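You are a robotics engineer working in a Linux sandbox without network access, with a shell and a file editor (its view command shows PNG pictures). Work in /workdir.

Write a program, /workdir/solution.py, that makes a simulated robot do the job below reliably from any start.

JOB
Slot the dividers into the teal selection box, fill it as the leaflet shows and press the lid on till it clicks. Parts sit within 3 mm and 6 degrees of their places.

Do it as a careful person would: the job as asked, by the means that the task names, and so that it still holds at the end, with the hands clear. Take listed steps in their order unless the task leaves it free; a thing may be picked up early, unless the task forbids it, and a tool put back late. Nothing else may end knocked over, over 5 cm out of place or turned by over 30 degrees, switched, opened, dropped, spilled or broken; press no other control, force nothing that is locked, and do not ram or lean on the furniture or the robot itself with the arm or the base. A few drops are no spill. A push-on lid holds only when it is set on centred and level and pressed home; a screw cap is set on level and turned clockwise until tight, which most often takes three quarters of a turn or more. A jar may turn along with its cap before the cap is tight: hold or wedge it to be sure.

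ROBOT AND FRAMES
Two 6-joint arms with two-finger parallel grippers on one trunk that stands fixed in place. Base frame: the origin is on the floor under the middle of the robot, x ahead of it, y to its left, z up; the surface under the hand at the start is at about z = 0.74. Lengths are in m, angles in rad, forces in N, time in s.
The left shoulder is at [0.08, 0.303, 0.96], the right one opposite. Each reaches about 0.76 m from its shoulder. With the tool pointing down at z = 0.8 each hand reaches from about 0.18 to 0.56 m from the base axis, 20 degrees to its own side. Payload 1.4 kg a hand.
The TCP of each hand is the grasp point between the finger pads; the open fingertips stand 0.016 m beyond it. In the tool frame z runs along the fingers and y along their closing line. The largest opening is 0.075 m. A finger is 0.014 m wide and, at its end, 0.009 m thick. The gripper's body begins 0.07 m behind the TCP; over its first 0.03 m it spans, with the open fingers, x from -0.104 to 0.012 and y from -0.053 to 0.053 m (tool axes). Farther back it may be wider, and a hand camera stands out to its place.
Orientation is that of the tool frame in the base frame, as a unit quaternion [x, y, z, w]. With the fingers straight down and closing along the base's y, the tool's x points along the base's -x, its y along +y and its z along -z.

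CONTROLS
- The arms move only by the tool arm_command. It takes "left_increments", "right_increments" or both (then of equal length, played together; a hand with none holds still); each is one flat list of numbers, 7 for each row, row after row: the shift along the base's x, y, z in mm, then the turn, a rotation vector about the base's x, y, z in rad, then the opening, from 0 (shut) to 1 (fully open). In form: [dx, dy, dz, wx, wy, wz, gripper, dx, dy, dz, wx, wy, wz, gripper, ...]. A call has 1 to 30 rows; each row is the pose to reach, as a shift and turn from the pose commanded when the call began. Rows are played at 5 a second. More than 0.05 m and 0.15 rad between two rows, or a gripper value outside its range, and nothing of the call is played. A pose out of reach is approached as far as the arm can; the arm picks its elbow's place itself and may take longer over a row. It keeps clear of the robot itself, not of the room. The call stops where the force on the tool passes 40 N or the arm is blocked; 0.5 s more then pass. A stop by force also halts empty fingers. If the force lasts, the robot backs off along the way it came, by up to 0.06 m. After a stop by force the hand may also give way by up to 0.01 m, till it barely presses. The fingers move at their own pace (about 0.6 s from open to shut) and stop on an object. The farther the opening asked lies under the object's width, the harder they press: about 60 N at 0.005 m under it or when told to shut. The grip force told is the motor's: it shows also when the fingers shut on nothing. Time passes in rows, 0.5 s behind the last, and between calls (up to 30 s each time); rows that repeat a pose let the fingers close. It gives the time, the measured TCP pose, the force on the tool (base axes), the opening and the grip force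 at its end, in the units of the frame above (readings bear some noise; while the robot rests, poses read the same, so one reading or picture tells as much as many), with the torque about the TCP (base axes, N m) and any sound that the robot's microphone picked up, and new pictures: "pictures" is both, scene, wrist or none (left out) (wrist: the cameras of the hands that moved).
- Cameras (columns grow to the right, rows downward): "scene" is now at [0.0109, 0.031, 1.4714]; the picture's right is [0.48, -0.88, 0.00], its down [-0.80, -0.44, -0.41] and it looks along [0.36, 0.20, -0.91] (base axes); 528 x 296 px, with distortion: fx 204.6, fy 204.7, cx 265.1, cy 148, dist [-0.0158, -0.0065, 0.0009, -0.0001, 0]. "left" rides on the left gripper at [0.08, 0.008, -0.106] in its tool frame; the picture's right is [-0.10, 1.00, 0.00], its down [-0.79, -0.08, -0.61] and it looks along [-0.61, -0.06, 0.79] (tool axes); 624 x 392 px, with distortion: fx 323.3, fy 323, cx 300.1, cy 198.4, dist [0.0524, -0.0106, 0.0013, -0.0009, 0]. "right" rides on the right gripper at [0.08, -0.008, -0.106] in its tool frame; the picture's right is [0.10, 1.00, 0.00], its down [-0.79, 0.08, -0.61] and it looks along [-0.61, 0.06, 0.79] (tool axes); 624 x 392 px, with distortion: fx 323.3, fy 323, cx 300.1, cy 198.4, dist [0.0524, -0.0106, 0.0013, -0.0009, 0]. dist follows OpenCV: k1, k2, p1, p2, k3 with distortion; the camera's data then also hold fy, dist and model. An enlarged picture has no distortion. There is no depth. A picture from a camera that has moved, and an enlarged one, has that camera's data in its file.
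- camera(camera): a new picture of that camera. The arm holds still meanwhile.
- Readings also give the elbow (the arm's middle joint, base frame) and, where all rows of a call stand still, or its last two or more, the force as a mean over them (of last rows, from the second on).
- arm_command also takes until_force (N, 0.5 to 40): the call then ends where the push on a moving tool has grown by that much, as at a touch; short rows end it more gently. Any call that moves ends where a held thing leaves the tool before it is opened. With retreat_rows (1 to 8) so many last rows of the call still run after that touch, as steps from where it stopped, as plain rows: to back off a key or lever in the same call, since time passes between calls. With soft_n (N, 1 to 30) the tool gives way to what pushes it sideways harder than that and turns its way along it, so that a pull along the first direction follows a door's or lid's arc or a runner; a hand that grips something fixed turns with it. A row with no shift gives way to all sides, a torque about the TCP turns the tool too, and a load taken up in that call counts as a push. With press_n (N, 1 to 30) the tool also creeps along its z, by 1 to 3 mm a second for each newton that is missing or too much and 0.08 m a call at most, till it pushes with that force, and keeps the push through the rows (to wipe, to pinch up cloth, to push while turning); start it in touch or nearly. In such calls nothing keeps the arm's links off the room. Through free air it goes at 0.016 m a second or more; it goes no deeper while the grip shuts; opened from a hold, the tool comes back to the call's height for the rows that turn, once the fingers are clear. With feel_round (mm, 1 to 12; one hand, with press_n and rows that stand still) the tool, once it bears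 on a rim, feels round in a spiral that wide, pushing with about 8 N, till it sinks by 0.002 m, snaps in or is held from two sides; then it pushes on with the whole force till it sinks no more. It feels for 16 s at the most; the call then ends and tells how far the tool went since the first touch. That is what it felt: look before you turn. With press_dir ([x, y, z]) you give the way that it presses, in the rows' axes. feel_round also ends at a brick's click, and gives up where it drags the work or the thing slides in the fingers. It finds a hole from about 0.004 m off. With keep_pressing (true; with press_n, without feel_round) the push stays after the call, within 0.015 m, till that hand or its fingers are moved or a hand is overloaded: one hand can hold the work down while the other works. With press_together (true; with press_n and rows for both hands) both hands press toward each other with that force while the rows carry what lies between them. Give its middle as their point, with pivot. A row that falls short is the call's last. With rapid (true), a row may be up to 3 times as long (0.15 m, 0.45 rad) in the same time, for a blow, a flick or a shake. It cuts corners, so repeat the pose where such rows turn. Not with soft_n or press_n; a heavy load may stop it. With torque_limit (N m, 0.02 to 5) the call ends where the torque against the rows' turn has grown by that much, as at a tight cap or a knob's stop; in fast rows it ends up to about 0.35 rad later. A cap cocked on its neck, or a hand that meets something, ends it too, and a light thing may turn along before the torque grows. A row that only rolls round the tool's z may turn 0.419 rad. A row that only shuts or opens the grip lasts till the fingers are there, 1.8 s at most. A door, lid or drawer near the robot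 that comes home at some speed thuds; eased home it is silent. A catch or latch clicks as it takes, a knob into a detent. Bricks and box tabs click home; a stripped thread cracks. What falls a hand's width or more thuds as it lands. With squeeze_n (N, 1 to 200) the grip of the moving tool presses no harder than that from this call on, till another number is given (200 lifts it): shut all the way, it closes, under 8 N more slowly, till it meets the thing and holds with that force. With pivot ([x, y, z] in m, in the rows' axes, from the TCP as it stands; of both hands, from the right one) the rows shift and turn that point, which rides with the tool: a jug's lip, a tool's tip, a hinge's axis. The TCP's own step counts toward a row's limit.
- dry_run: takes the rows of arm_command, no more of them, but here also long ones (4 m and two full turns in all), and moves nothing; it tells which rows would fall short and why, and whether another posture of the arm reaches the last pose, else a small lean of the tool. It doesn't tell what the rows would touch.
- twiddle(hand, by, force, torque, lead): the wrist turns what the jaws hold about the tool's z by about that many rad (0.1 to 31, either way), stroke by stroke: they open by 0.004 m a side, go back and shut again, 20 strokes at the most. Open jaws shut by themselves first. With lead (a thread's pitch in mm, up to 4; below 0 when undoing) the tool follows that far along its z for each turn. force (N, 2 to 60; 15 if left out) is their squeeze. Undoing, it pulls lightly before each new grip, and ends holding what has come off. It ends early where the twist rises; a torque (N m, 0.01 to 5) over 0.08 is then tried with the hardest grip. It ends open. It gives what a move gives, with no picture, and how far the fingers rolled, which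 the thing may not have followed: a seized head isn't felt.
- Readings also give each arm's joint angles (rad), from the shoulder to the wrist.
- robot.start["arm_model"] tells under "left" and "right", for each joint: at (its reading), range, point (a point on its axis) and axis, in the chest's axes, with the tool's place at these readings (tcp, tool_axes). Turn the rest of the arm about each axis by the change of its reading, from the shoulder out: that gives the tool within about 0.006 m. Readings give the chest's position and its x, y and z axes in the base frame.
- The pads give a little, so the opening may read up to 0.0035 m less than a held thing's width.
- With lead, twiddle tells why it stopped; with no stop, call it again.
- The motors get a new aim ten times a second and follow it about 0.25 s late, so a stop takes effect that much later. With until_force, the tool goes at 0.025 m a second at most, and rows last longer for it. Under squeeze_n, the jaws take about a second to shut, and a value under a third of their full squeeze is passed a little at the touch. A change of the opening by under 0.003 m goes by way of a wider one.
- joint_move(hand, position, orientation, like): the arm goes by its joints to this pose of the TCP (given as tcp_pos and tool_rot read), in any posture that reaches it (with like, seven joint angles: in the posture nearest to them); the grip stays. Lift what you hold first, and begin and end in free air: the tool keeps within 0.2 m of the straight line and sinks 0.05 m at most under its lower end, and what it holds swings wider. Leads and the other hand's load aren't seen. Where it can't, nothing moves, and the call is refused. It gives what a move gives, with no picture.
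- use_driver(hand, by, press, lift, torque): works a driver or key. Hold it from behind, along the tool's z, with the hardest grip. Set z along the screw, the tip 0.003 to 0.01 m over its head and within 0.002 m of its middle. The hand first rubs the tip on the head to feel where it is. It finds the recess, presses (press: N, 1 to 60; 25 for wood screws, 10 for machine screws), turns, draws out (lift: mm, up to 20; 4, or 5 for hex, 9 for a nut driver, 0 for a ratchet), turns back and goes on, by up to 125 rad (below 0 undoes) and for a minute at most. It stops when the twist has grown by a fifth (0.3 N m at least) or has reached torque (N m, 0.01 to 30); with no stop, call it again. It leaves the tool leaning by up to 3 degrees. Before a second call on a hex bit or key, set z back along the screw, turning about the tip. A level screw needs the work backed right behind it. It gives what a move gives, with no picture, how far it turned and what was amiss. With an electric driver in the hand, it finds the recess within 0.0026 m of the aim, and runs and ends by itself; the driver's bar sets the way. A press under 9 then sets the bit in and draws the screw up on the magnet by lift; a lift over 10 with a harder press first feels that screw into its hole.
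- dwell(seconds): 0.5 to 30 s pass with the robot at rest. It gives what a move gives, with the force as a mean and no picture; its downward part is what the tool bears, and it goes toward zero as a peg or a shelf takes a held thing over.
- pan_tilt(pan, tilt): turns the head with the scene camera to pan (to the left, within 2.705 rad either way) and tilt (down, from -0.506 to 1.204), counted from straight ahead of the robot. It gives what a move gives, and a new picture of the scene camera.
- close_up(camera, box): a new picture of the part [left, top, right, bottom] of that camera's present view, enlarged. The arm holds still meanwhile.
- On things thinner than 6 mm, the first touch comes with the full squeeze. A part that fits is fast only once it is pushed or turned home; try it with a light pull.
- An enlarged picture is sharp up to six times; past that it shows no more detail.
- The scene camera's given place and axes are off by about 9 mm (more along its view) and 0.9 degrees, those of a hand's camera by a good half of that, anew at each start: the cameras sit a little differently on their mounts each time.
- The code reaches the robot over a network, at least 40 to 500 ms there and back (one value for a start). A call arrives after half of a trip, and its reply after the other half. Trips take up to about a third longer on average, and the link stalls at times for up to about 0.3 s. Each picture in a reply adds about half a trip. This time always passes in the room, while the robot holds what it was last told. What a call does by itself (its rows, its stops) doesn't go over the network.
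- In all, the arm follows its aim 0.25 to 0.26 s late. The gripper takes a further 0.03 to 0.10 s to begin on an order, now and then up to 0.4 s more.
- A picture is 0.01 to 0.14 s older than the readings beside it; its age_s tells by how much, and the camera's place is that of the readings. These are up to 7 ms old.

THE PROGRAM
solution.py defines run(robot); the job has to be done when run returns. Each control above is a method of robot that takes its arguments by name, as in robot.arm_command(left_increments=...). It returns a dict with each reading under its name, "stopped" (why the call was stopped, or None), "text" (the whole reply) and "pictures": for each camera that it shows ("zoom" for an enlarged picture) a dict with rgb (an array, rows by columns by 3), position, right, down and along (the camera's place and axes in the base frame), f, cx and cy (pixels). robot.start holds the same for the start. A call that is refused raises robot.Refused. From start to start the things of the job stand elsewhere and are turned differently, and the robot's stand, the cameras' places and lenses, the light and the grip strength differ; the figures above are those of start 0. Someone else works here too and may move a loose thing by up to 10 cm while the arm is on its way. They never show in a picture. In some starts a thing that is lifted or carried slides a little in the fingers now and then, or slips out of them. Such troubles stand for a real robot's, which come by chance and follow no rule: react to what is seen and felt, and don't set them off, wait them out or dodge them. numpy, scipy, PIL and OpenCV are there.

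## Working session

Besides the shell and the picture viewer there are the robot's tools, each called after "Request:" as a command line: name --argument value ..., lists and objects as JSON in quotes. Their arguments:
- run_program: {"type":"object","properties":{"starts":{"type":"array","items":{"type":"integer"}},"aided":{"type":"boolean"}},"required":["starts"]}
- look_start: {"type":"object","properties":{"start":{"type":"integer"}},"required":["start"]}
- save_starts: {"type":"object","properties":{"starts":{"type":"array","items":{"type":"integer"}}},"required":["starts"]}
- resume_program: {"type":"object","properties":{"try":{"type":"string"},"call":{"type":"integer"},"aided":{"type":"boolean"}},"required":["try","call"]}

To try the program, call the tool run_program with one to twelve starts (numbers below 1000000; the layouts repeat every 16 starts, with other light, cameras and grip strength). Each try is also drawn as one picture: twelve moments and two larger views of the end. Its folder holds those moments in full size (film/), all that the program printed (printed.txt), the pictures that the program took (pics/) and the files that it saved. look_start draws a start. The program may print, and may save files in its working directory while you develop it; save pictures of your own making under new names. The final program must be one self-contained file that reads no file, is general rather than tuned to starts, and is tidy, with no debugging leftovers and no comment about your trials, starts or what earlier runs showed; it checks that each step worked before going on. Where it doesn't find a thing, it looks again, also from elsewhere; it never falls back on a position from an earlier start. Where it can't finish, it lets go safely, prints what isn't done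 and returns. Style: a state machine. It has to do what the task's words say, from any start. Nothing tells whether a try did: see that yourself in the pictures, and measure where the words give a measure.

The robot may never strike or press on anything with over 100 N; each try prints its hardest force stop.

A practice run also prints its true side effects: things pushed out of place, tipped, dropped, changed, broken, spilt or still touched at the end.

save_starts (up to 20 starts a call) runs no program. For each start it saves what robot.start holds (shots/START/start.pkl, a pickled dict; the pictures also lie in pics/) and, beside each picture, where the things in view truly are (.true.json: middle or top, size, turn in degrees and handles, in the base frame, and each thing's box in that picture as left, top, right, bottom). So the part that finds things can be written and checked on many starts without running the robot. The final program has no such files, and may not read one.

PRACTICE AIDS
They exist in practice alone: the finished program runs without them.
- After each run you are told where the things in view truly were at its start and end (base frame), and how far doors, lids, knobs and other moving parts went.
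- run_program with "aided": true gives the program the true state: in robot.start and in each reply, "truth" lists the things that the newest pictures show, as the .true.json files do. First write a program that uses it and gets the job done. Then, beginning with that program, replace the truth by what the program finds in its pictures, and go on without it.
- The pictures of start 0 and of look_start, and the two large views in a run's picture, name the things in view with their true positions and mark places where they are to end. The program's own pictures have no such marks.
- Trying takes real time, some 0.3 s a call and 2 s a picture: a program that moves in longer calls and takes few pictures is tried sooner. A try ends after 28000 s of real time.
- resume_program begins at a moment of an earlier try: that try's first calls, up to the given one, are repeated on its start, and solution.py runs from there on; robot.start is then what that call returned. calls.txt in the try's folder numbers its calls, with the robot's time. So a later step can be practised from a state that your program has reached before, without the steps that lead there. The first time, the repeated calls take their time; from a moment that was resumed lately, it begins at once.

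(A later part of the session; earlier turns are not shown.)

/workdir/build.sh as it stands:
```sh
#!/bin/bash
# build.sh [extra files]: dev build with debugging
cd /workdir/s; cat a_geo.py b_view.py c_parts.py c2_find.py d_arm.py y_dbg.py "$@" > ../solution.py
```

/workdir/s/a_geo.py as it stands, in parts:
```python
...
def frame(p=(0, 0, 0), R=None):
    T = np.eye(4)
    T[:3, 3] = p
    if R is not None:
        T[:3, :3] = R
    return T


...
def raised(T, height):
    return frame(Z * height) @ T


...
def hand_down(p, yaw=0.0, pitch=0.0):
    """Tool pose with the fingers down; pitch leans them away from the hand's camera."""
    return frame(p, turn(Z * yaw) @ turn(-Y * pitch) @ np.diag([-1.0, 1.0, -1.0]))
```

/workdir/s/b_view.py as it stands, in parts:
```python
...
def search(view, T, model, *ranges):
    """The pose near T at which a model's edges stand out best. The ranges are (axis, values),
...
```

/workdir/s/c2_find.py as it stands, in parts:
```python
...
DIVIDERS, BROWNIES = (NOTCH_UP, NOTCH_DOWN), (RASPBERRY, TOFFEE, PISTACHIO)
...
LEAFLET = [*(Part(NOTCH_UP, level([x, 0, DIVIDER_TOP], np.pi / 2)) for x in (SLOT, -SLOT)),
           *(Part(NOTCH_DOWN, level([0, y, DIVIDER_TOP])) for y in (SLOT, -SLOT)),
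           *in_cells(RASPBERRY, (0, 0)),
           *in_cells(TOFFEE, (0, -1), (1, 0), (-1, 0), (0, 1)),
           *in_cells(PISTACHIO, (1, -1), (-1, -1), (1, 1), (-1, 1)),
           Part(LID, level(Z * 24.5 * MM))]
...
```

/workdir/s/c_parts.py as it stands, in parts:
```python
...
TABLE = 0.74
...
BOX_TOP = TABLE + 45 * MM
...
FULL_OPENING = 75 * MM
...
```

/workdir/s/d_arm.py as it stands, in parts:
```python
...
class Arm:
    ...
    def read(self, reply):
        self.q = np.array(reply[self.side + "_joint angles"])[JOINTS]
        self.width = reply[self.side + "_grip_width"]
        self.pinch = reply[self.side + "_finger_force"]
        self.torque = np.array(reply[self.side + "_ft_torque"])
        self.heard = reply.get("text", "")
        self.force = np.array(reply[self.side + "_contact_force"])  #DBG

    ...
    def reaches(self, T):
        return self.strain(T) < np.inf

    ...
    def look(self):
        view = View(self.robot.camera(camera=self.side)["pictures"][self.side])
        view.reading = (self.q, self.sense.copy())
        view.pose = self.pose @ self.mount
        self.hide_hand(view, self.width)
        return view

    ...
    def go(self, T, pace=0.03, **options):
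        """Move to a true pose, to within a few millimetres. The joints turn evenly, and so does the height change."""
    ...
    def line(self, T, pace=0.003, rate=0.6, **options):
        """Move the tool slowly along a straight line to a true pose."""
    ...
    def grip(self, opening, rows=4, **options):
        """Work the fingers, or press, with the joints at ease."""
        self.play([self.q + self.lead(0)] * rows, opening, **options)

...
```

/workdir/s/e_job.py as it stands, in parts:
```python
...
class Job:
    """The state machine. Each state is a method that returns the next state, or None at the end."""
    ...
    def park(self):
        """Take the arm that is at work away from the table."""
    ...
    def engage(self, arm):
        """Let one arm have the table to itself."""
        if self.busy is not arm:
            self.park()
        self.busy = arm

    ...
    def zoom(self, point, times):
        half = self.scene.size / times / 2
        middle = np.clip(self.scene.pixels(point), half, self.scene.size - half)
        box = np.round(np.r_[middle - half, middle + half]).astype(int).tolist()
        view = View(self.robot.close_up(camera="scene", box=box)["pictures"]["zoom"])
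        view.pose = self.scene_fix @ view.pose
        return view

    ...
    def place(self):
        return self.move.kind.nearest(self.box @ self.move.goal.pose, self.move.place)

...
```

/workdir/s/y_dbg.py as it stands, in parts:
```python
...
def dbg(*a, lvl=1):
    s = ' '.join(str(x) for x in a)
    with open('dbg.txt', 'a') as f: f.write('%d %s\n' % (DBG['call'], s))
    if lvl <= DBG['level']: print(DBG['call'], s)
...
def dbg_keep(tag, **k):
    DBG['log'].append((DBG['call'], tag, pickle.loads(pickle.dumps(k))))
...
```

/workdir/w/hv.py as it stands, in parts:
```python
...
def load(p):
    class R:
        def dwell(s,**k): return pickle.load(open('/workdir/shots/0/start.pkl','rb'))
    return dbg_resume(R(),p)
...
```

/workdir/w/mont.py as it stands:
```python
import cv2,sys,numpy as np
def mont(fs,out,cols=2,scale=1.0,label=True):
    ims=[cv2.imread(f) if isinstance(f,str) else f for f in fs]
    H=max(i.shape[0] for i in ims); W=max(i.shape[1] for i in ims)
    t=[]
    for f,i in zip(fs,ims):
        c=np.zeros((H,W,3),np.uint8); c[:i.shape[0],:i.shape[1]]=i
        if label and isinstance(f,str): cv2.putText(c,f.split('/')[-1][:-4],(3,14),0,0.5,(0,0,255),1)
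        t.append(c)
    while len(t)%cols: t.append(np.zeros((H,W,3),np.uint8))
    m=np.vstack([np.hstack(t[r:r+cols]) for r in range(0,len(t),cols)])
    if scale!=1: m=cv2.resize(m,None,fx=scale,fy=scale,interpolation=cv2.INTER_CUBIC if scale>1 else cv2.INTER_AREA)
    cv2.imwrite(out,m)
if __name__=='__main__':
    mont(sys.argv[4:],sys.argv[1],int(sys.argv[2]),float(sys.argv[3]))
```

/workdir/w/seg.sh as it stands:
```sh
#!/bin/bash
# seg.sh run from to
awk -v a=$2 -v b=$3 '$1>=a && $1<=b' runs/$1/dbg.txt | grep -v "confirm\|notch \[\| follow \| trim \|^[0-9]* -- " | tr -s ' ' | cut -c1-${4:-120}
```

View /tmp/m.png

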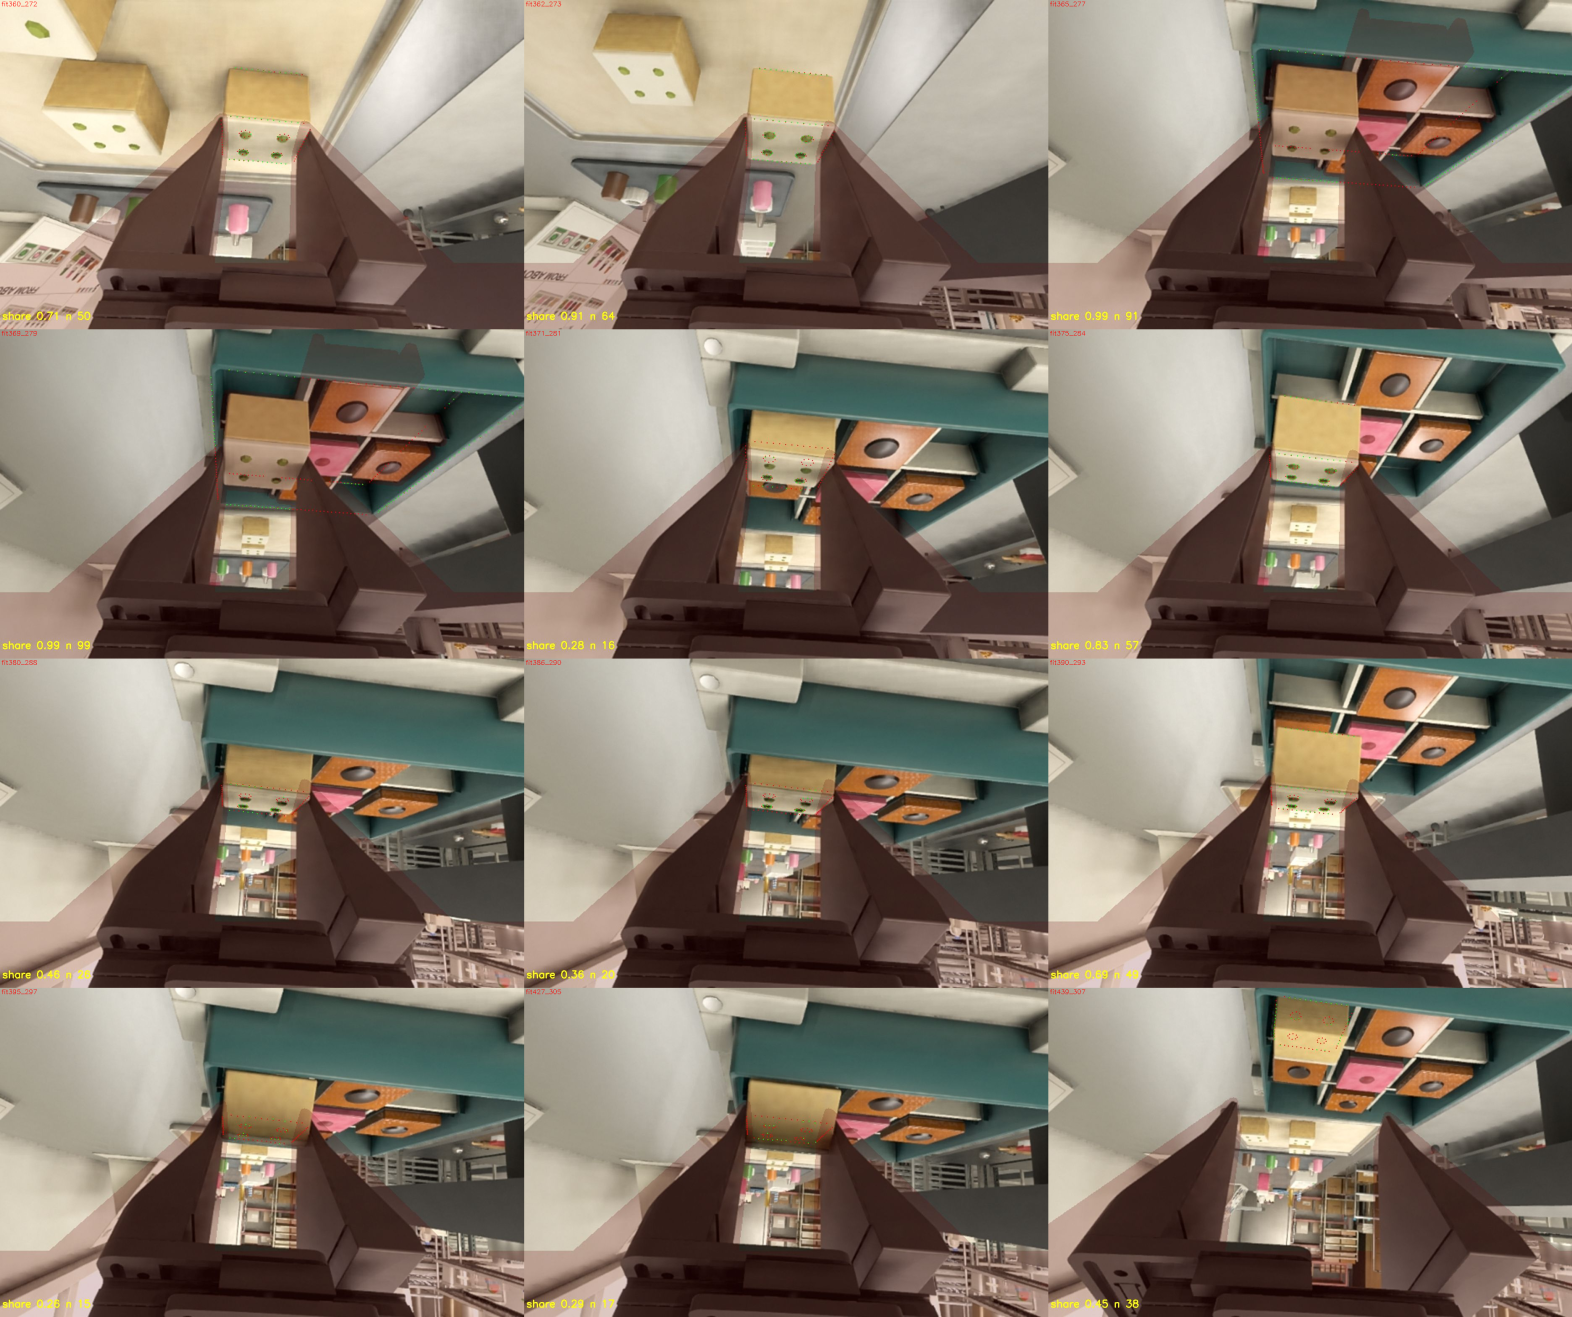

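View /tmp/m2.png

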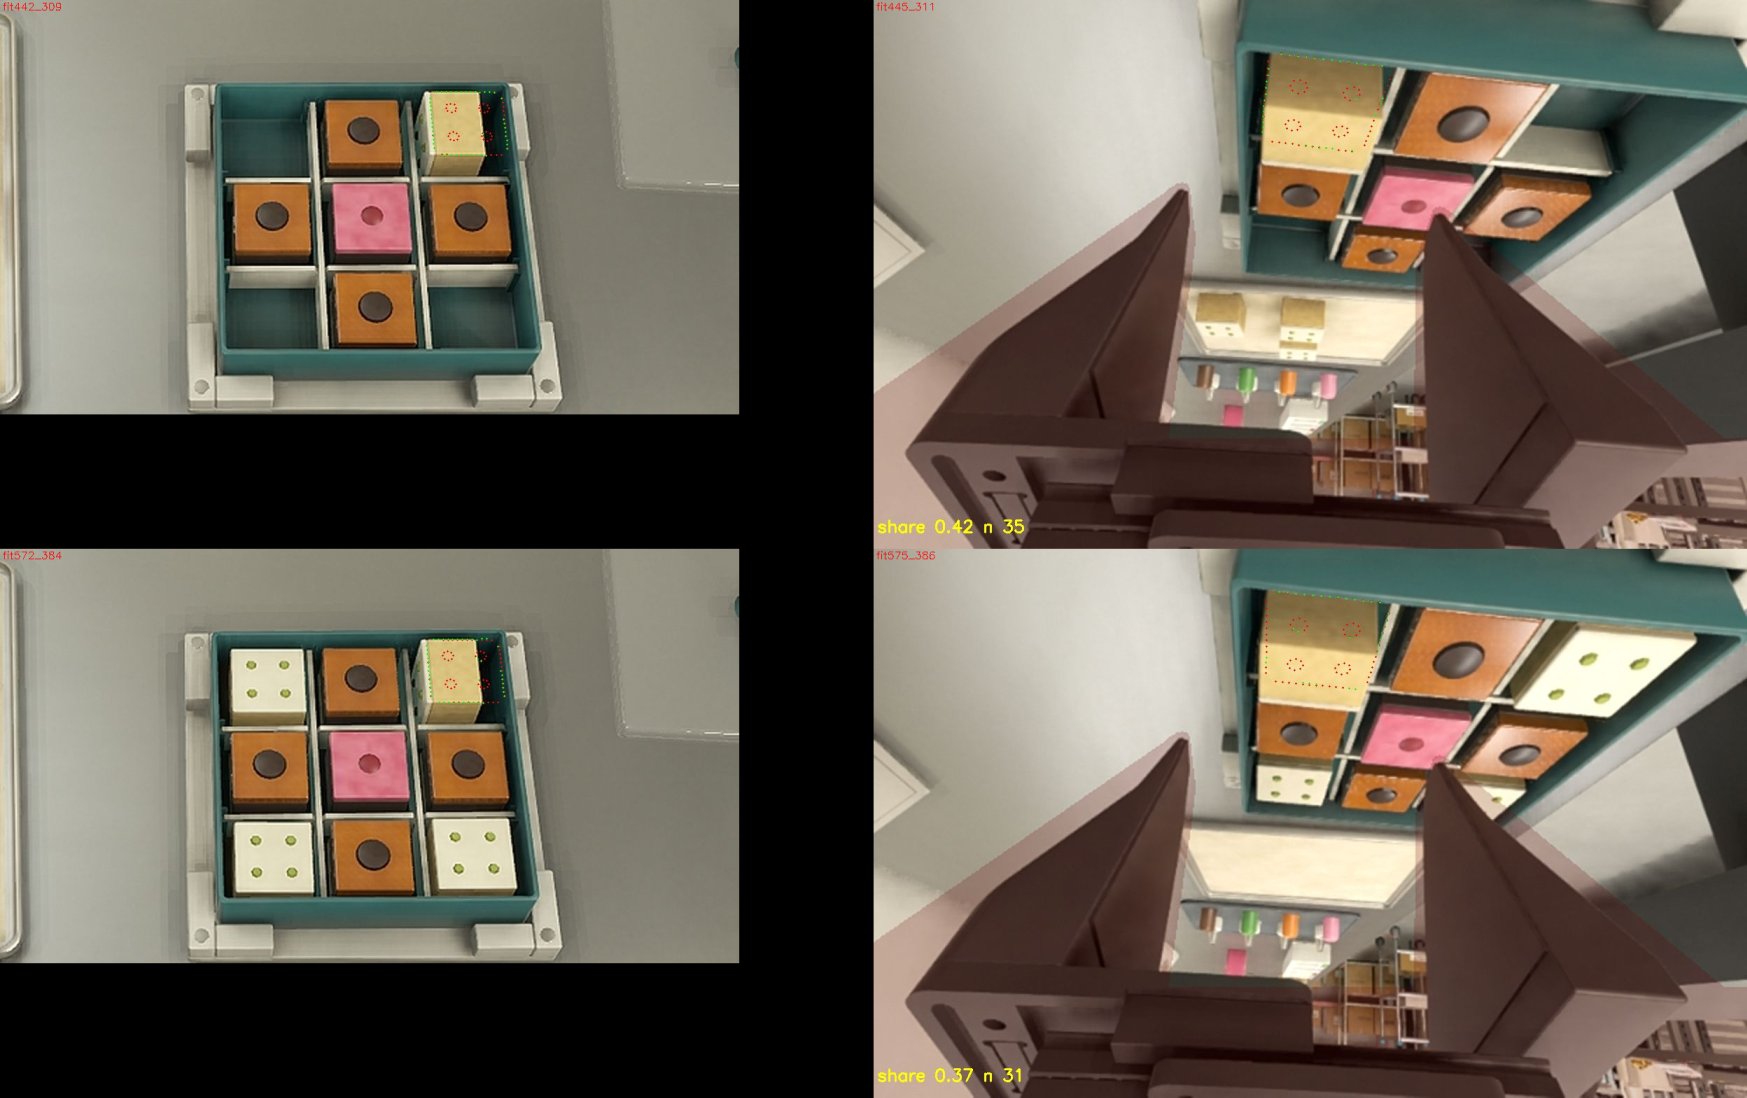

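```bash
cd /workdir && cat > w/slips.py <<'E'
import sys,glob,re
import numpy as np
def nums(s): return [float(x) for x in re.findall(r'-?\d+\.?\d*',s)]
tot=0
for d in sorted(glob.glob('runs/0[45]*_start*')):
    b=d.split('/')[1][:3]
    if b<sys.argv[1]: continue
    try: L=open(d+'/dbg.txt').read().split('\n')
    except: continue
    if not any('== 0 ' in l for l in L): continue
    moves=[];cur=None
    for l in L:
        if ' == ' in l:
            cur=[l]; moves.append(cur)
        elif cur is not None: cur.append(l)
    for m in moves:
        if 'brownie' not in m[0] and 'blondie' not in m[0]: continue
        tot+=1
        s=[l for l in m if 'seek held' in l][1:]
        ev=[l.split()[1]+'@'+l.split()[0] for l in m if re.search('RECOVER|PUT BACK|NOT THERE|nudge \[',l)]
        big=[l for l in s if max(abs(x) for x in nums(l.split('[')[1].split(']')[0])[:3])>1.2 or abs(nums(l.split('[')[1].split(']')[0])[4])>50]
        if big or any('RECOVER' in e for e in ev):
            h=m[0].split()
            print(d[5:].replace('_start',':'),h[3][:4],h[5][0],h[-1],' | '.join('%s x%.1f z%.1f t%d s%s'%(l.split()[0],*[nums(l.split('[')[1].split(']')[0])[i] for i in (0,2,4)],l.split('share ')[1][:4]) for l in s),' '.join(ev))
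print(tot)
E
python3 w/slips.py 042
```

```text
043:200 toff l 0.0 238 x-0.1 z-3.8 t8 s0.97 
043:200 toff l 0.0 285 x0.0 z-3.1 t15 s0.94 
043:201 toff l 0.3 187 x0.2 z-2.3 t15 s0.95 
043:201 toff l 0.1 292 x0.1 z-3.6 t14 s0.93 
043:203 toff l 0.5 199 x-1.6 z1.2 t34 s0.86 nudge@223 nudge@235
043:205 toff l 0.6 268 x-1.1 z-3.4 t36 s0.90 RECOVER@264
043:206 toff l 0.3 274 x-0.6 z-3.6 t-2 s0.92 
043:207 toff l 0.3 277 x-2.8 z-1.4 t-13 s0.78 | 296 x2.4 z-3.1 t14 s0.87 RECOVER@283 RECOVER@292
043:207 toff l 0.4  RECOVER@326
043:207 toff l 0.4 357 x-1.4 z-2.1 t2 s0.85 RECOVER@364
044:201 rasp l 0.1 195 x-0.0 z-2.5 t5 s1.00 RECOVER@191
044:201 toff l 0.3 220 x0.6 z-5.9 t38 s0.95 
044:201 toff l 0.3  RECOVER@243
044:201 toff l 0.0 301 x0.1 z-6.0 t15 s1.00 
044:207 rasp l 0.0 195 x0.1 z-5.9 t6 s0.90 
044:207 toff l 0.4 297 x-0.2 z-2.3 t11 s0.89 
044:207 pist l 0.0 345 x-0.1 z-4.5 t3 s0.93 
045:201 toff l 0.3  RECOVER@195
045:201 toff l 0.0 273 x-0.1 z-4.4 t-6 s0.97 nudge@299 nudge@311
045:201 toff l 0.1 333 x0.3 z-4.3 t31 s0.95 
045:212 rasp l 0.0 189 x-0.6 z-4.5 t6 s0.98 
045:212 toff l 0.0  RECOVER@213
045:217 toff l 0.3 246 x0.3 z-4.4 t26 s0.86 RECOVER@242
045:217 pist l 0.0 433 x-0.3 z-5.1 t3 s0.95 
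045:219 toff l 0.3  RECOVER@329 RECOVER@350
045:219 pist l 0.3 417 x0.3 z-4.6 t0 s0.86 
045:219 pist l 0.0 464 x0.2 z-5.5 t0 s0.92 
045:220 toff l 0.0 290 x-0.0 z-3.0 t1 s0.92 
045:220 pist l 0.0 424 x0.7 z-7.0 t-18 s0.93 
045:221 rasp r 0.0 177 x0.9 z0.3 t2 s0.20 RECOVER@177 RECOVER@180
045:221 toff l 0.3 298 x0.4 z-4.4 t4 s0.95 
045:221 toff l 0.3 330 x-1.1 z-3.3 t2 s0.92 
049:236 toff l 0.0 318 x0.0 z-3.8 t4 s0.95 
049:236 pist l 0.0 441 x12.0 z-1.4 t-179 s0.45 RECOVER@442
049:236 pist l 0.0 473 x-1.0 z-2.5 t-27 s0.92 
049:241 toff l 0.3  RECOVER@251
049:241 toff l 0.3 282 x-0.3 z-5.4 t5 s0.89 
049:241 toff l 0.3  RECOVER@304
049:244 pist l 0.2  RECOVER@381
049:245 pist l 0.0 397 x1.1 z-3.6 t38 s0.99 
049:246 toff l 0.3 296 x-1.2 z-1.7 t-10 s0.83 
049:247 rasp l 0.3  RECOVER@173
055:250 pist l 0.0 445 x-0.0 z-3.4 t-1 s0.95 RECOVER@441
055:251 rasp l 0.3 199 x-0.0 z-3.6 t35 s1.00 
055:251 toff l 0.5 242 x-0.8 z-4.4 t67 s0.92 nudge@265 nudge@276
055:251 pist l 0.4 457 x0.6 z-3.5 t-39 s0.79 
055:252 toff l 0.0 323 x0.0 z-2.0 t10 s0.97 
055:254 toff l 0.6 225 x0.3 z-3.4 t20 s0.90 
056:261 toff l 0.0  RECOVER@236
056:261 pist l 0.0 457 x-0.2 z-3.5 t-10 s0.89 
056:265 toff l 0.1 346 x0.2 z-4.5 t25 s0.93 
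056:265 pist l 0.2 404 x-0.1 z-3.2 t2 s0.85 
056:266 pist l 0.0  RECOVER@417
056:270 pist r 0.5 365 x1.1 z-3.3 t-44 s0.94 | 375 x1.4 z1.3 t227 s0.83 | 390 x2.7 z-0.7 t46 s0.69 RECOVER@371 RECOVER@386
056:270 pist l 0.1 540 x0.3 z-5.2 t6 s0.99 nudge@560
056:271 toff l 0.0  RECOVER@226
056:271 toff l 0.1 290 x0.1 z-2.9 t6 s0.87 
056:271 toff l 0.3 315 x-0.8 z-4.4 t3 s0.89 
618/workdir/w/slips.py:20: SyntaxWarning: invalid escape sequence '\['
  ev=[l.split()[1]+'@'+l.split()[0] for l in m if re.search('RECOVER|PUT BACK|NOT THERE|nudge \[',l)]
```

```bash
cd /workdir && for x in 043_start207:326 044_start201:243 045_start201:195 045_start212:213 045_start219:329 045_start219:350 045_start221:177 049_start236:442 049_start241:251 049_start241:304 049_start244:381 049_start247:173 056_start261:236 056_start266:417 056_start271:226; do r=${x%:*}; c=${x#*:}; echo "## $x"; w/seg.sh $r $((c-5)) $c 110 | grep -v "box \|clasp\|last look\|aim\|miss" | tail -5; done
```

```text
## 043_start207:326
324 grasp off [ 1.3 -0. 3.3 -0. -1.8 -0. ] width 37.1 1.1
325 seek held [ 0. -0. -0.3 -0.5 -13.6 2. ] share 0.83 n 49 w 37.1
326 ! stopped in row 8 (left hand): the held thing left the tool; the commanded pose is now the measured one [
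326 HALTED in grasp stopped in row 8 (left hand): the held thing left the tool; the commanded pose is now the 
326 RECOVER 34.9 [532.2 500.6 817. ]
## 044_start201:243
241 grasp off [-1. 0. 0.7 -0. -2.9 -0. ] width 35.4 2.1
242 seek held [ 0.1 -0. 0.2 0.6 -8.9 -3.7] share 0.90 n 53 w 35.4
243 ! stopped in row 9 (left hand): the held thing left the tool; the commanded pose is now the measured one [
243 HALTED in grasp stopped in row 9 (left hand): the held thing left the tool; the commanded pose is now the 
243 RECOVER 33.099999999999994 [481.7 353.8 834.2]
## 045_start201:195
192 grasp off [-0.6 0. 0.9 0. -2.5 0. ] width 34.8 3.1
193 seek held [-0.5 -0.1 0.6 -2.7 0.9 4.1] share 0.93 n 55 w 34.8
195 RECOVER 31.8 [525. 257.8 834.1]
## 045_start212:213
211 grasp off [ 0.2 -0. -1.5 -0. -3.3 -0. ] width 34.5 3.3
212 seek held [ 0. -0.1 -0.4 0.3 -12.4 0.8] share 0.93 n 57 w 34.5
213 ! stopped in row 9 (left hand): the held thing left the tool; the commanded pose is now the measured one [
213 HALTED in grasp stopped in row 9 (left hand): the held thing left the tool; the commanded pose is now the 
213 RECOVER 32.099999999999994 [516.3 379.7 830.8]
## 045_start219:329
329 held still share 0.30 of 0.88 w 37.3 f 0.1
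329 lowered [ 0.5 -2.4 2.4 -17.8 -8.8 -6.3] [-0.5 2.1 -0.3]
329 RECOVER 37.3 [397.3 -6.4 794.9]
## 045_start219:350
348 held still share 0.50 of 0.88 w 37.3 f 0.6
348 lowered [ 1.6 -1.4 2.1 -11.2 -15. -1.6] [ 0. -1.2 0.3]
350 held still share 0.33 of 0.88 w 37.3 f 1.6
350 lowered [ 1.1 -1.1 2.1 -7.6 -11.1 -0. ] [-1.1 0.5 -0.6]
350 RECOVER 37.3 [398.8 -6.7 794.5]
## 045_start221:177
174 grasp off [ 1.6 0. -1.8 0. -1.1 0. ] width 37.5 0.9
175 seek held [-0.2 0.1 -0.2 1. -6.8 -4.4] share 0.93 n 57 w 37.5
177 held still share 0.10 of 0.93 w 36.9 f 0.0
177 seek held [ 0.9 0. 0.3 -0.7 2.2 6.4] share 0.20 n 12 w 36.9
177 RECOVER 36.900000000000006 [312.2 70.1 833.7]
## 049_start236:442
441 held still share 0.08 of 0.95 w 29.1 f 0.0
441 seek held [ 12. 0. -1.4 3.3 -179.4 -17.8] share 0.45 n 32 w 29.1
442 ! stopped in row 1 (left hand): the held thing left the tool; the commanded pose is now the measured one [
442 HALTED in carry stopped in row 1 (left hand): the held thing left the tool; the commanded pose is now the 
442 RECOVER 10.3 [441.4 272.3 835.9]
## 049_start241:251
249 grasp off [-0.3 0. 1.5 0. -0.2 0. ] width 36.9 1.3
250 seek held [ 0.1 -0.1 0.7 1.5 -5. -6.4] share 0.80 n 47 w 36.9
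251 ! stopped in row 9 (left hand): the held thing left the tool; the commanded pose is now the measured one [
251 HALTED in grasp stopped in row 9 (left hand): the held thing left the tool; the commanded pose is now the 
251 RECOVER 31.6 [460.7 308.6 834.1]
## 049_start241:304
301 seek held [ 0.2 -0. -0.2 0.9 -6.5 -4.8] share 0.86 n 51 w 37.3
303 held still share 0.85 of 0.86 w 37.3 f 1.5
304 ! stopped in row 12 (left hand): the held thing left the tool; the commanded pose is now the measured one 
304 HALTED in carry stopped in row 12 (left hand): the held thing left the tool; the commanded pose is now the
304 RECOVER 30.099999999999998 [449.5 40.1 837.8]
## 049_start244:381
379 grasp off [-0.8 -0. -0.3 -0. 5.3 0. ] width 38.7 3.6
380 seek held [-0.9 -0.1 1.2 -1.4 0.1 6. ] share 0.85 n 60 w 38.7
381 ! stopped in row 9 (left hand): the held thing left the tool; the commanded pose is now the measured one [
381 HALTED in grasp stopped in row 9 (left hand): the held thing left the tool; the commanded pose is now the 
381 RECOVER 23.099999999999998 [441.7 327.4 823.6]
## 049_start247:173
171 grasp off [ 1. 0. 0.7 0. 4.5 -0. ] width 37.7 0.8
172 seek held [ 0.3 -0.2 0.2 0.1 -2.8 -1.5] share 0.98 n 58 w 37.7
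173 ! stopped in row 8 (left hand): the held thing left the tool; the commanded pose is now the measured one [
173 HALTED in grasp stopped in row 8 (left hand): the held thing left the tool; the commanded pose is now the 
173 RECOVER 35.3 [332.1 118.4 819.5]
## 056_start261:236
234 grasp off [ 0.5 0. -0.4 0. -5. -0. ] width 35.4 2.4
235 seek held [-0. -0.2 -0.2 -0.6 -3.6 0.3] share 0.97 n 59 w 35.4
236 ! stopped in row 9 (left hand): the held thing left the tool; the commanded pose is now the measured one [
236 HALTED in grasp stopped in row 9 (left hand): the held thing left the tool; the commanded pose is now the 
236 RECOVER 32.800000000000004 [484.1 389.6 831.5]
## 056_start266:417
415 grasp off [ 1.2 -0. -1.2 -0. 0.3 0. ] width 38.2 5.7
416 seek held [-0.7 -0.1 0.7 2.4 -2.6 -2.9] share 0.89 n 65 w 38.2
417 ! stopped in row 9 (left hand): the held thing left the tool; the commanded pose is now the measured one [
417 HALTED in grasp stopped in row 9 (left hand): the held thing left the tool; the commanded pose is now the 
417 RECOVER 23.099999999999998 [415.7 353.4 831.3]
## 056_start271:226
224 grasp off [-0.8 0. -0.5 0. 3.5 -0. ] width 35.2 3.0
225 seek held [ 0.2 -0.3 -0.2 1.2 -5.6 -3.8] share 0.97 n 60 w 35.2
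226 ! stopped in row 8 (left hand): the held thing left the tool; the commanded pose is now the measured one [
226 HALTED in grasp stopped in row 8 (left hand): the held thing left the tool; the commanded pose is now the 
226 RECOVER 33.0 [406. 436.3 822.4]
```

```bash
cd /workdir && for d in runs/0[2-5]*_start*; do awk -v d=${d#runs/} '/ == /{k=$4" "$3} /held thing left/ && /HALTED/{print d, k, $1, $4, $8}' $d/dbg.txt 2>/dev/null; done | awk '{print}' | column -c 200; python3 - <<'E'
import pickle
d=pickle.load(open('/workdir/shots/300/start.pkl','rb'))
print(d['arm_model']['left']['range'])
E
cat w/hv.py; ls runs/046_start224/pics | tail -8; ls runs/049_start241/pics | tail -8
```

```text
[[-2.58309, 3.01942], [-1.53589, 2.05949], [0.0, 0.0], [0.03491, 3.05433], [-1.53589, 1.53589], [0.03491, 3.10669], [-2.05949, 2.05949]]
import sys,pickle,json,glob; sys.path.insert(0,'/workdir')
from solution import *
import solution
DBG['draw']=False
def pic(f):
    p=json.load(open(f[:-4]+'.json')); p['rgb']=cv2.imread(f)[...,::-1].copy(); return p
def load(p):
    class R:
        def dwell(s,**k): return pickle.load(open('/workdir/shots/0/start.pkl','rb'))
    return dbg_resume(R(),p)
def survey_views(run):
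    j=load(sorted(glob.glob(f'/workdir/runs/{run}/state*.pkl'))[0]); V=[]
    for f in sorted(glob.glob(f'/workdir/runs/{run}/pics/*_zoom.png'))[1:7]:
        v=View(pic(f)); v.pose=j.scene_fix@v.pose; V.append(v)
    return j,V
import re,os
def hand_pics(run):
    """call number -> picture file, for the camera calls"""
    calls=[int(l.split()[0]) for l in open(f'/workdir/runs/{run}/calls.txt') if l.strip().endswith('camera')]
    files=sorted((f for f in glob.glob(f'/workdir/runs/{run}/pics/*.png') if re.search(r'_(left|right)\.png',f) and '/000_' not in f),key=lambda f:int(os.path.basename(f).split('_')[0]))
    return dict(zip(calls,files))
310_left.json
310_left.png
314_right.json
314_right.png
316_right.json
316_right.png
318_right.json
318_right.png
547_left.json
547_left.png
550_right.json
550_right.png
552_right.json
552_right.png
554_right.json
554_right.pngbash: column: command not found
```

```bash
cd /workdir && for d in runs/0[2-5]*_start*; do awk -v d=${d#runs/} '/ == /{k=$4" "$3} /held thing left/ && /HALTED/{printf "%s %s %s %s; ", d, k, $1, $4}' $d/dbg.txt 2>/dev/null; done; echo; ls runs/046_start224/pics | grep zoom.png | tail -9 | tr '\n' ' '; ls runs/049_start241/pics | grep zoom.png | tail -9| tr '\n' ' '; ls runs/046_start224/*.txt; grep -i "brownie\|blondie" runs/046_start224/printed.txt | head -5; python3 w/mont.py /tmp/m.png 4 0.75 $(ls runs/046_start224/pics/*zoom.png | tail -8) $(ls runs/049_start241/pics/*zoom.png | tail -8)
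```

```text
023_start1 raspberry 4 154 grasp; 035_start52 toffee 5 203 carry; 037_start50 toffee 5 208 grasp; 037_start50 toffee 5 231 grasp; 037_start50 toffee 5 255 grasp; 037_start52 raspberry 4 158 grasp; 037_start52 raspberry 4 180 grasp; 037_start52 raspberry 4 202 grasp; 037_start52 raspberry 4 225 grasp; 037_start52 raspberry 4 278 grasp; 037_start54 toffee 5 189 grasp; 037_start54 toffee 6 258 grasp; 037_start54 toffee 6 281 grasp; 037_start54 toffee 6 309 grasp; 037_start54 toffee 6 338 grasp; 037_start54 toffee 6 365 grasp; 043_start207 toffee 8 326 grasp; 044_start201 toffee 6 243 grasp; 044_start201 lid 13 483 carry; 045_start212 toffee 5 213 grasp; 045_start221 raspberry 4 180 recover; 049_start236 pistachio 11 442 carry; 049_start241 toffee 5 251 grasp; 049_start241 toffee 6 304 carry; 049_start244 pistachio 9 381 grasp; 049_start247 raspberry 4 173 grasp; 056_start261 toffee 5 236 grasp; 056_start266 pistachio 12 417 grasp; 056_start271 toffee 5 226 grasp; 
280_zoom.png 281_zoom.png 282_zoom.png 283_zoom.png 284_zoom.png 285_zoom.png 286_zoom.png 287_zoom.png 288_zoom.png 513_zoom.png 518_zoom.png 519_zoom.png 520_zoom.png 521_zoom.png 522_zoom.png 523_zoom.png 524_zoom.png 525_zoom.png runs/046_start224/calls.txt
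runs/046_start224/printed.txt
Not done: 1 x raspberry brownie, 4 x toffee brownie, 4 x pistachio blondie, 1 x lid
```

View /tmp/m.png

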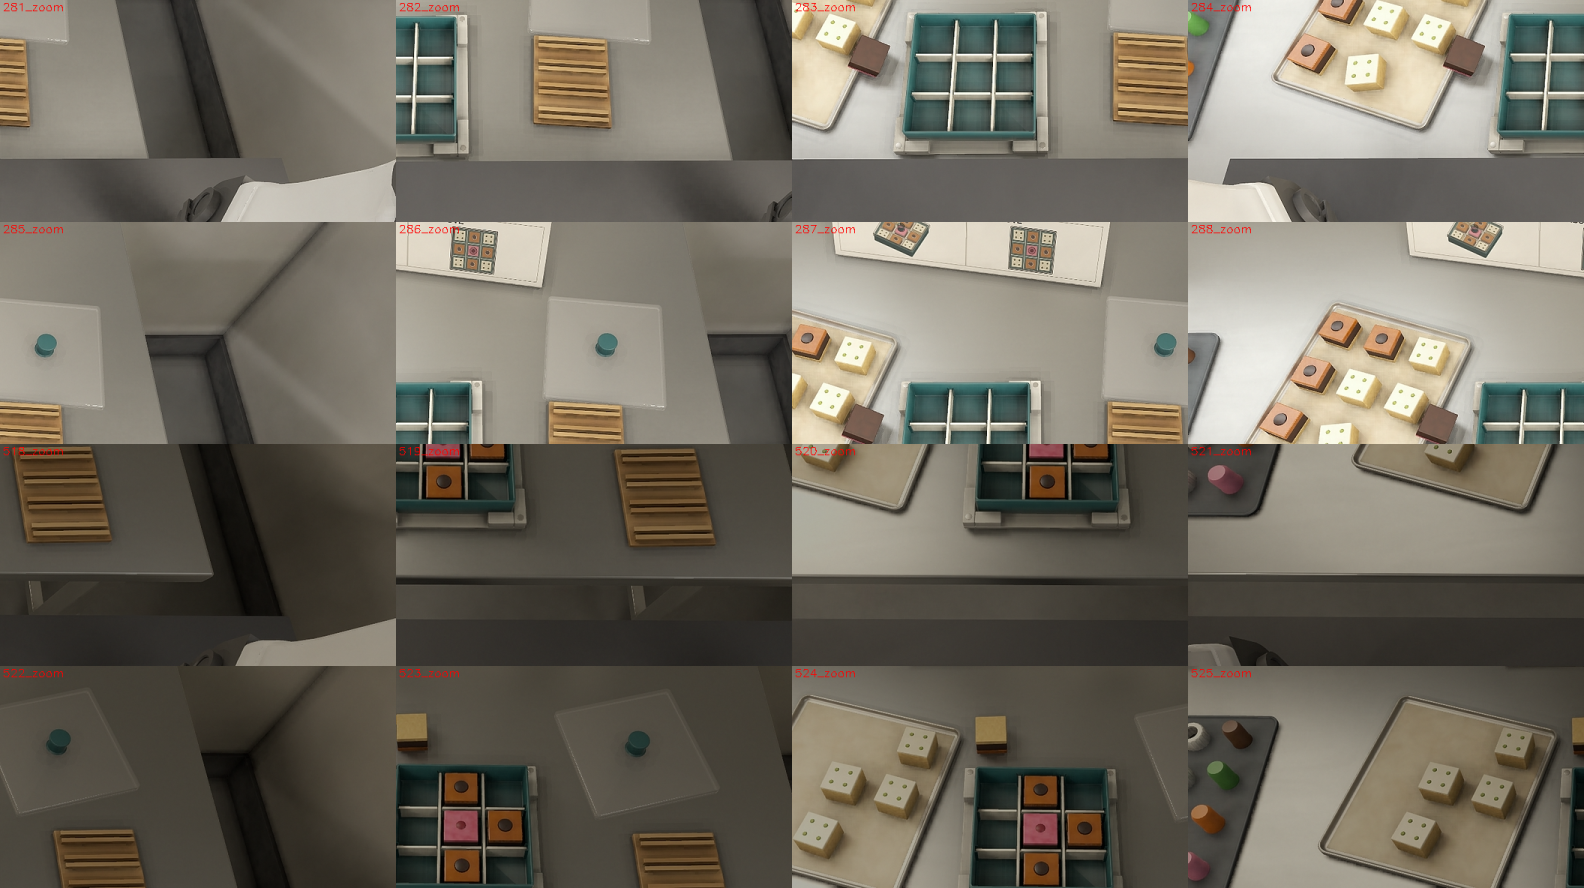

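```bash
cd /workdir && cat s/x18.py; cat > s/x19.py <<'E'

rng = np.random.default_rng(int(time.time()) % 1000)
_carry = Job.carry
def carry(self):
    move, arm = self.move, self.move.arm
    if move.kind not in BROWNIES: return _carry(self)
    n = LEAFLET.index(move.goal)
    if n in (5, 7) : return _carry(self)
    part = rng.uniform(0.0, 0.75) if n in (4, 6, 9, 10) else rng.uniform(0.75, 1.1)
    if n == 4 and rng.random() < 0.3: part = 0.9
    p = move.pick[:3, 3] * (1 - part) + self.place[:3, 3] * part + np.r_[rng.normal(0, 0.012, 2), 0]
    p[2] = BOX_TOP + 0.05 + rng.uniform(0, 0.015)
    for _ in range(60):
        pitch = move.pitch + rng.choice([-1, 1]) * rng.uniform(0.5, 0.9)
        T = hand_down(p, rng.uniform(-1.6, 1.6), pitch)
        if -0.7 < pitch < 0.85 and arm.reaches(T): break
    else: T = arm.pose
    arm.go(T, 0.02)
    arm.grip(0.06, 5); self.holding = False
    arm.line(raised(arm.pose, 0.05), 0.01)
    self.park()
    r = self.robot.camera(camera='scene')
    truth = [t for t in r['truth'] if 'brownie' in str(t) or 'blondie' in str(t)]
    views = [self.zoom(np.r_[p[:2], TABLE], 4)]
    old = getattr(self, 'old_truth', self.first_truth)
    def mid(t): return np.array(t.get('middle', t.get('top')))
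    new = [t for t in truth if min(np.linalg.norm(mid(t) - mid(o)) for o in old) > 0.006 and t['name'] == move.kind.name
           and not any(np.linalg.norm(mid(t)[:2] - (self.box @ q.pose)[:2, 3]) < 0.004 and abs(mid(t)[2] - 0.765) < 0.002 for q in self.placed if q not in self.skipped)]
    self.old_truth = truth
    q = mid(new[0]) if new else p
    for k in range(2):
        for _ in range(60):
            T = hand_down(np.r_[q[:2], 0.775], rng.uniform(-1.6, 1.6), rng.uniform(-0.4, 0.4)) @ frame(-Z * (0.085, 0.04)[k])
            if arm.reaches(T):
                self.engage(arm); arm.go(T, opening=FULL_OPENING); views.append(arm.look()); break
    dbg_keep('fallen', kind=move.kind.name, at=p, new=new, truth=truth, box=self.box, views=[(v.picture, v.pose, v.hidden) for v in views],
             placed=[LEAFLET.index(q) for q in self.placed if q not in self.skipped], loose=[(x.kind.name, x.pose) for x in self.loose])
    dbg('DROPPED', move.kind.name, new)
    self.placed[move.goal] = move; self.skipped.add(move.goal); self.tries.clear()
    return self.finish if n == 12 else self.choose
Job.carry = carry
Job.skipped = set()
_survey = Job.survey
def survey(self):
    self.park()
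    if not hasattr(self, 'first_truth'):
        self.first_truth = self.robot.camera(camera='scene')['truth']
    return _survey(self)
Job.survey = survey
E
./build.sh e_job.py x19.py; python3 -c "
import json,glob
for f in glob.glob('shots/300/pics/*scene.true.json'): print(str(json.load(open(f)))[:900])"
```

```text
del LEAFLET[4:]
_dip = Job.dip_divider
def dip_divider(self):
    move, arm = self.move, self.move.arm
    if self.tries['x']: return _dip(self)
    self.tries['x'] = 1
    n = len(self.placed)
    off = frame(X * (12 * MM if n % 2 else -12 * MM))
    arm.line(move.hand_at(self.over_place @ off))
    arm.line(move.hand_at(raised(self.over_place @ off, -[22, 26, 30, 20][n] * MM)), 0.003, 0, hold=2, squeeze_n=8)
    arm.clasp(move.kind.grip)
    return self.recover
Job.dip_divider = dip_divider
```

```bash
cd /workdir && ls shots/300 shots/300/pics; python3 -c "
import json,glob
for f in glob.glob('shots/300/*/*scene*true*'): print(str(json.load(open(f)))[:1200])"
```

```text
shots/300:
pics
start.pkl

shots/300/pics:
000_left.json
000_left.png
000_right.json
000_right.png
000_scene.json
000_scene.png
```

```bash
cd /workdir && find . -name "*.true.json" | head -3; f=$(find . -name "*scene.true.json" | head -1); python3 -c "
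import json
d=json.load(open('$f')); print(type(d)); print(str(d)[:1500])"
```

```text
./shots/308/pics/000_scene.true.json
./shots/308/pics/000_right.true.json
./shots/308/pics/000_left.true.json
<class 'dict'>
{'time_s': 0.0, 'things': [{'name': 'cream divider', 'centre': [0.302, -0.12, 0.759], 'size': [0.155, 0.003, 0.022], 'yaw': -96.0, 'tilt': 0, 'foot_top_z': [0.748, 0.77], 'box': [295, 164, 330, 172]}, {'name': 'cream divider', 'centre': [0.334, -0.124, 0.759], 'size': [0.155, 0.003, 0.022], 'yaw': -96.0, 'tilt': 0, 'foot_top_z': [0.748, 0.77], 'box': [292, 155, 331, 164]}, {'name': 'cream divider', 'centre': [0.367, -0.127, 0.759], 'size': [0.155, 0.003, 0.022], 'yaw': -96.0, 'tilt': 180, 'foot_top_z': [0.748, 0.77], 'box': [288, 145, 331, 155]}, {'name': 'cream divider', 'centre': [0.4, -0.13, 0.759], 'size': [0.155, 0.003, 0.022], 'yaw': -96.0, 'tilt': 180, 'foot_top_z': [0.748, 0.77], 'box': [288, 139, 331, 146]}, {'name': 'raspberry brownie', 'centre': [0.385, 0.324, 0.759], 'size': [0.04, 0.04, 0.03], 'yaw': 85.0, 'tilt': 0, 'foot_top_z': [0.744, 0.774], 'box': [175, 132, 191, 146]}, {'name': 'toffee brownie', 'centre': [0.34, 0.46, 0.759], 'size': [0.04, 0.04, 0.03], 'yaw': 152.0, 'tilt': 0, 'foot_top_z': [0.744, 0.774], 'box': [133, 140, 152, 157]}, {'name': 'toffee brownie', 'centre': [0.421, 0.482, 0.759], 'size': [0.04, 0.04, 0.03], 'yaw': -84.0, 'tilt': 0, 'foot_top_z': [0.744, 0.774], 'box': [135, 122, 152, 135]}, {'name': 'toffee brownie', 'centre': [0.507, 0.471, 0.759], 'size': [0.04, 0.04, 0.03], 'yaw': -86.0, 'tilt': 0, 'foot_top_z': [0.744, 0.774], 'box': [145, 103, 160, 116]}, {'name': 'toffee brownie', 'centre': [0.515, 0.4, 0.759], 'size': [0.04, 0.04, 0.
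```

```bash
cd /workdir && python3 - <<'E'
s=open('s/x19.py').read()
s=s.replace("def mid(t): return np.array(t.get('middle', t.get('top')))","def mid(t): return np.array(t['centre'])")
s=s.replace("truth = [t for t in r['truth'] if","truth = [t for t in things(r) if")
s=s.replace("self.first_truth = self.robot.camera(camera='scene')['truth']","self.first_truth = [t for t in things(self.robot.camera(camera='scene')) if 'centre' in t]")
s=s.replace("_carry = Job.carry","def things(r):\n    t = r['truth']\n    return t['things'] if isinstance(t, dict) else t\n_carry = Job.carry")
open('s/x19.py','w').write(s)
E
grep -n "truth" s/x*.py | grep -v x19 | head -5; ./build.sh e_job.py x19.py; python3 -c "import solution"
```

```text
s/x1.py:6:    b = truth(robot.start, 'teal selection box')[0]['centre']; box = level([b[0], b[1], BOX_TOP])
s/x1.py:7:    divs = sorted(truth(r, 'cream divider'), key=lambda t: t['centre'][0])
s/x1.py:27:            dbg([(t['centre'], t['yaw'], t['tilt']) for t in truth(robot.last, 'cream divider')])
s/x2.py:10:    tr = pickle.load(open('/workdir/w/truth1.pkl', 'rb'))
s/x2.py:35:        near = [u for u in robot.last['truth'] if u['name'] == t['name'] and np.linalg.norm(np.array(u['centre'][:2]) - P[:2, 3]) < 0.03]
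```

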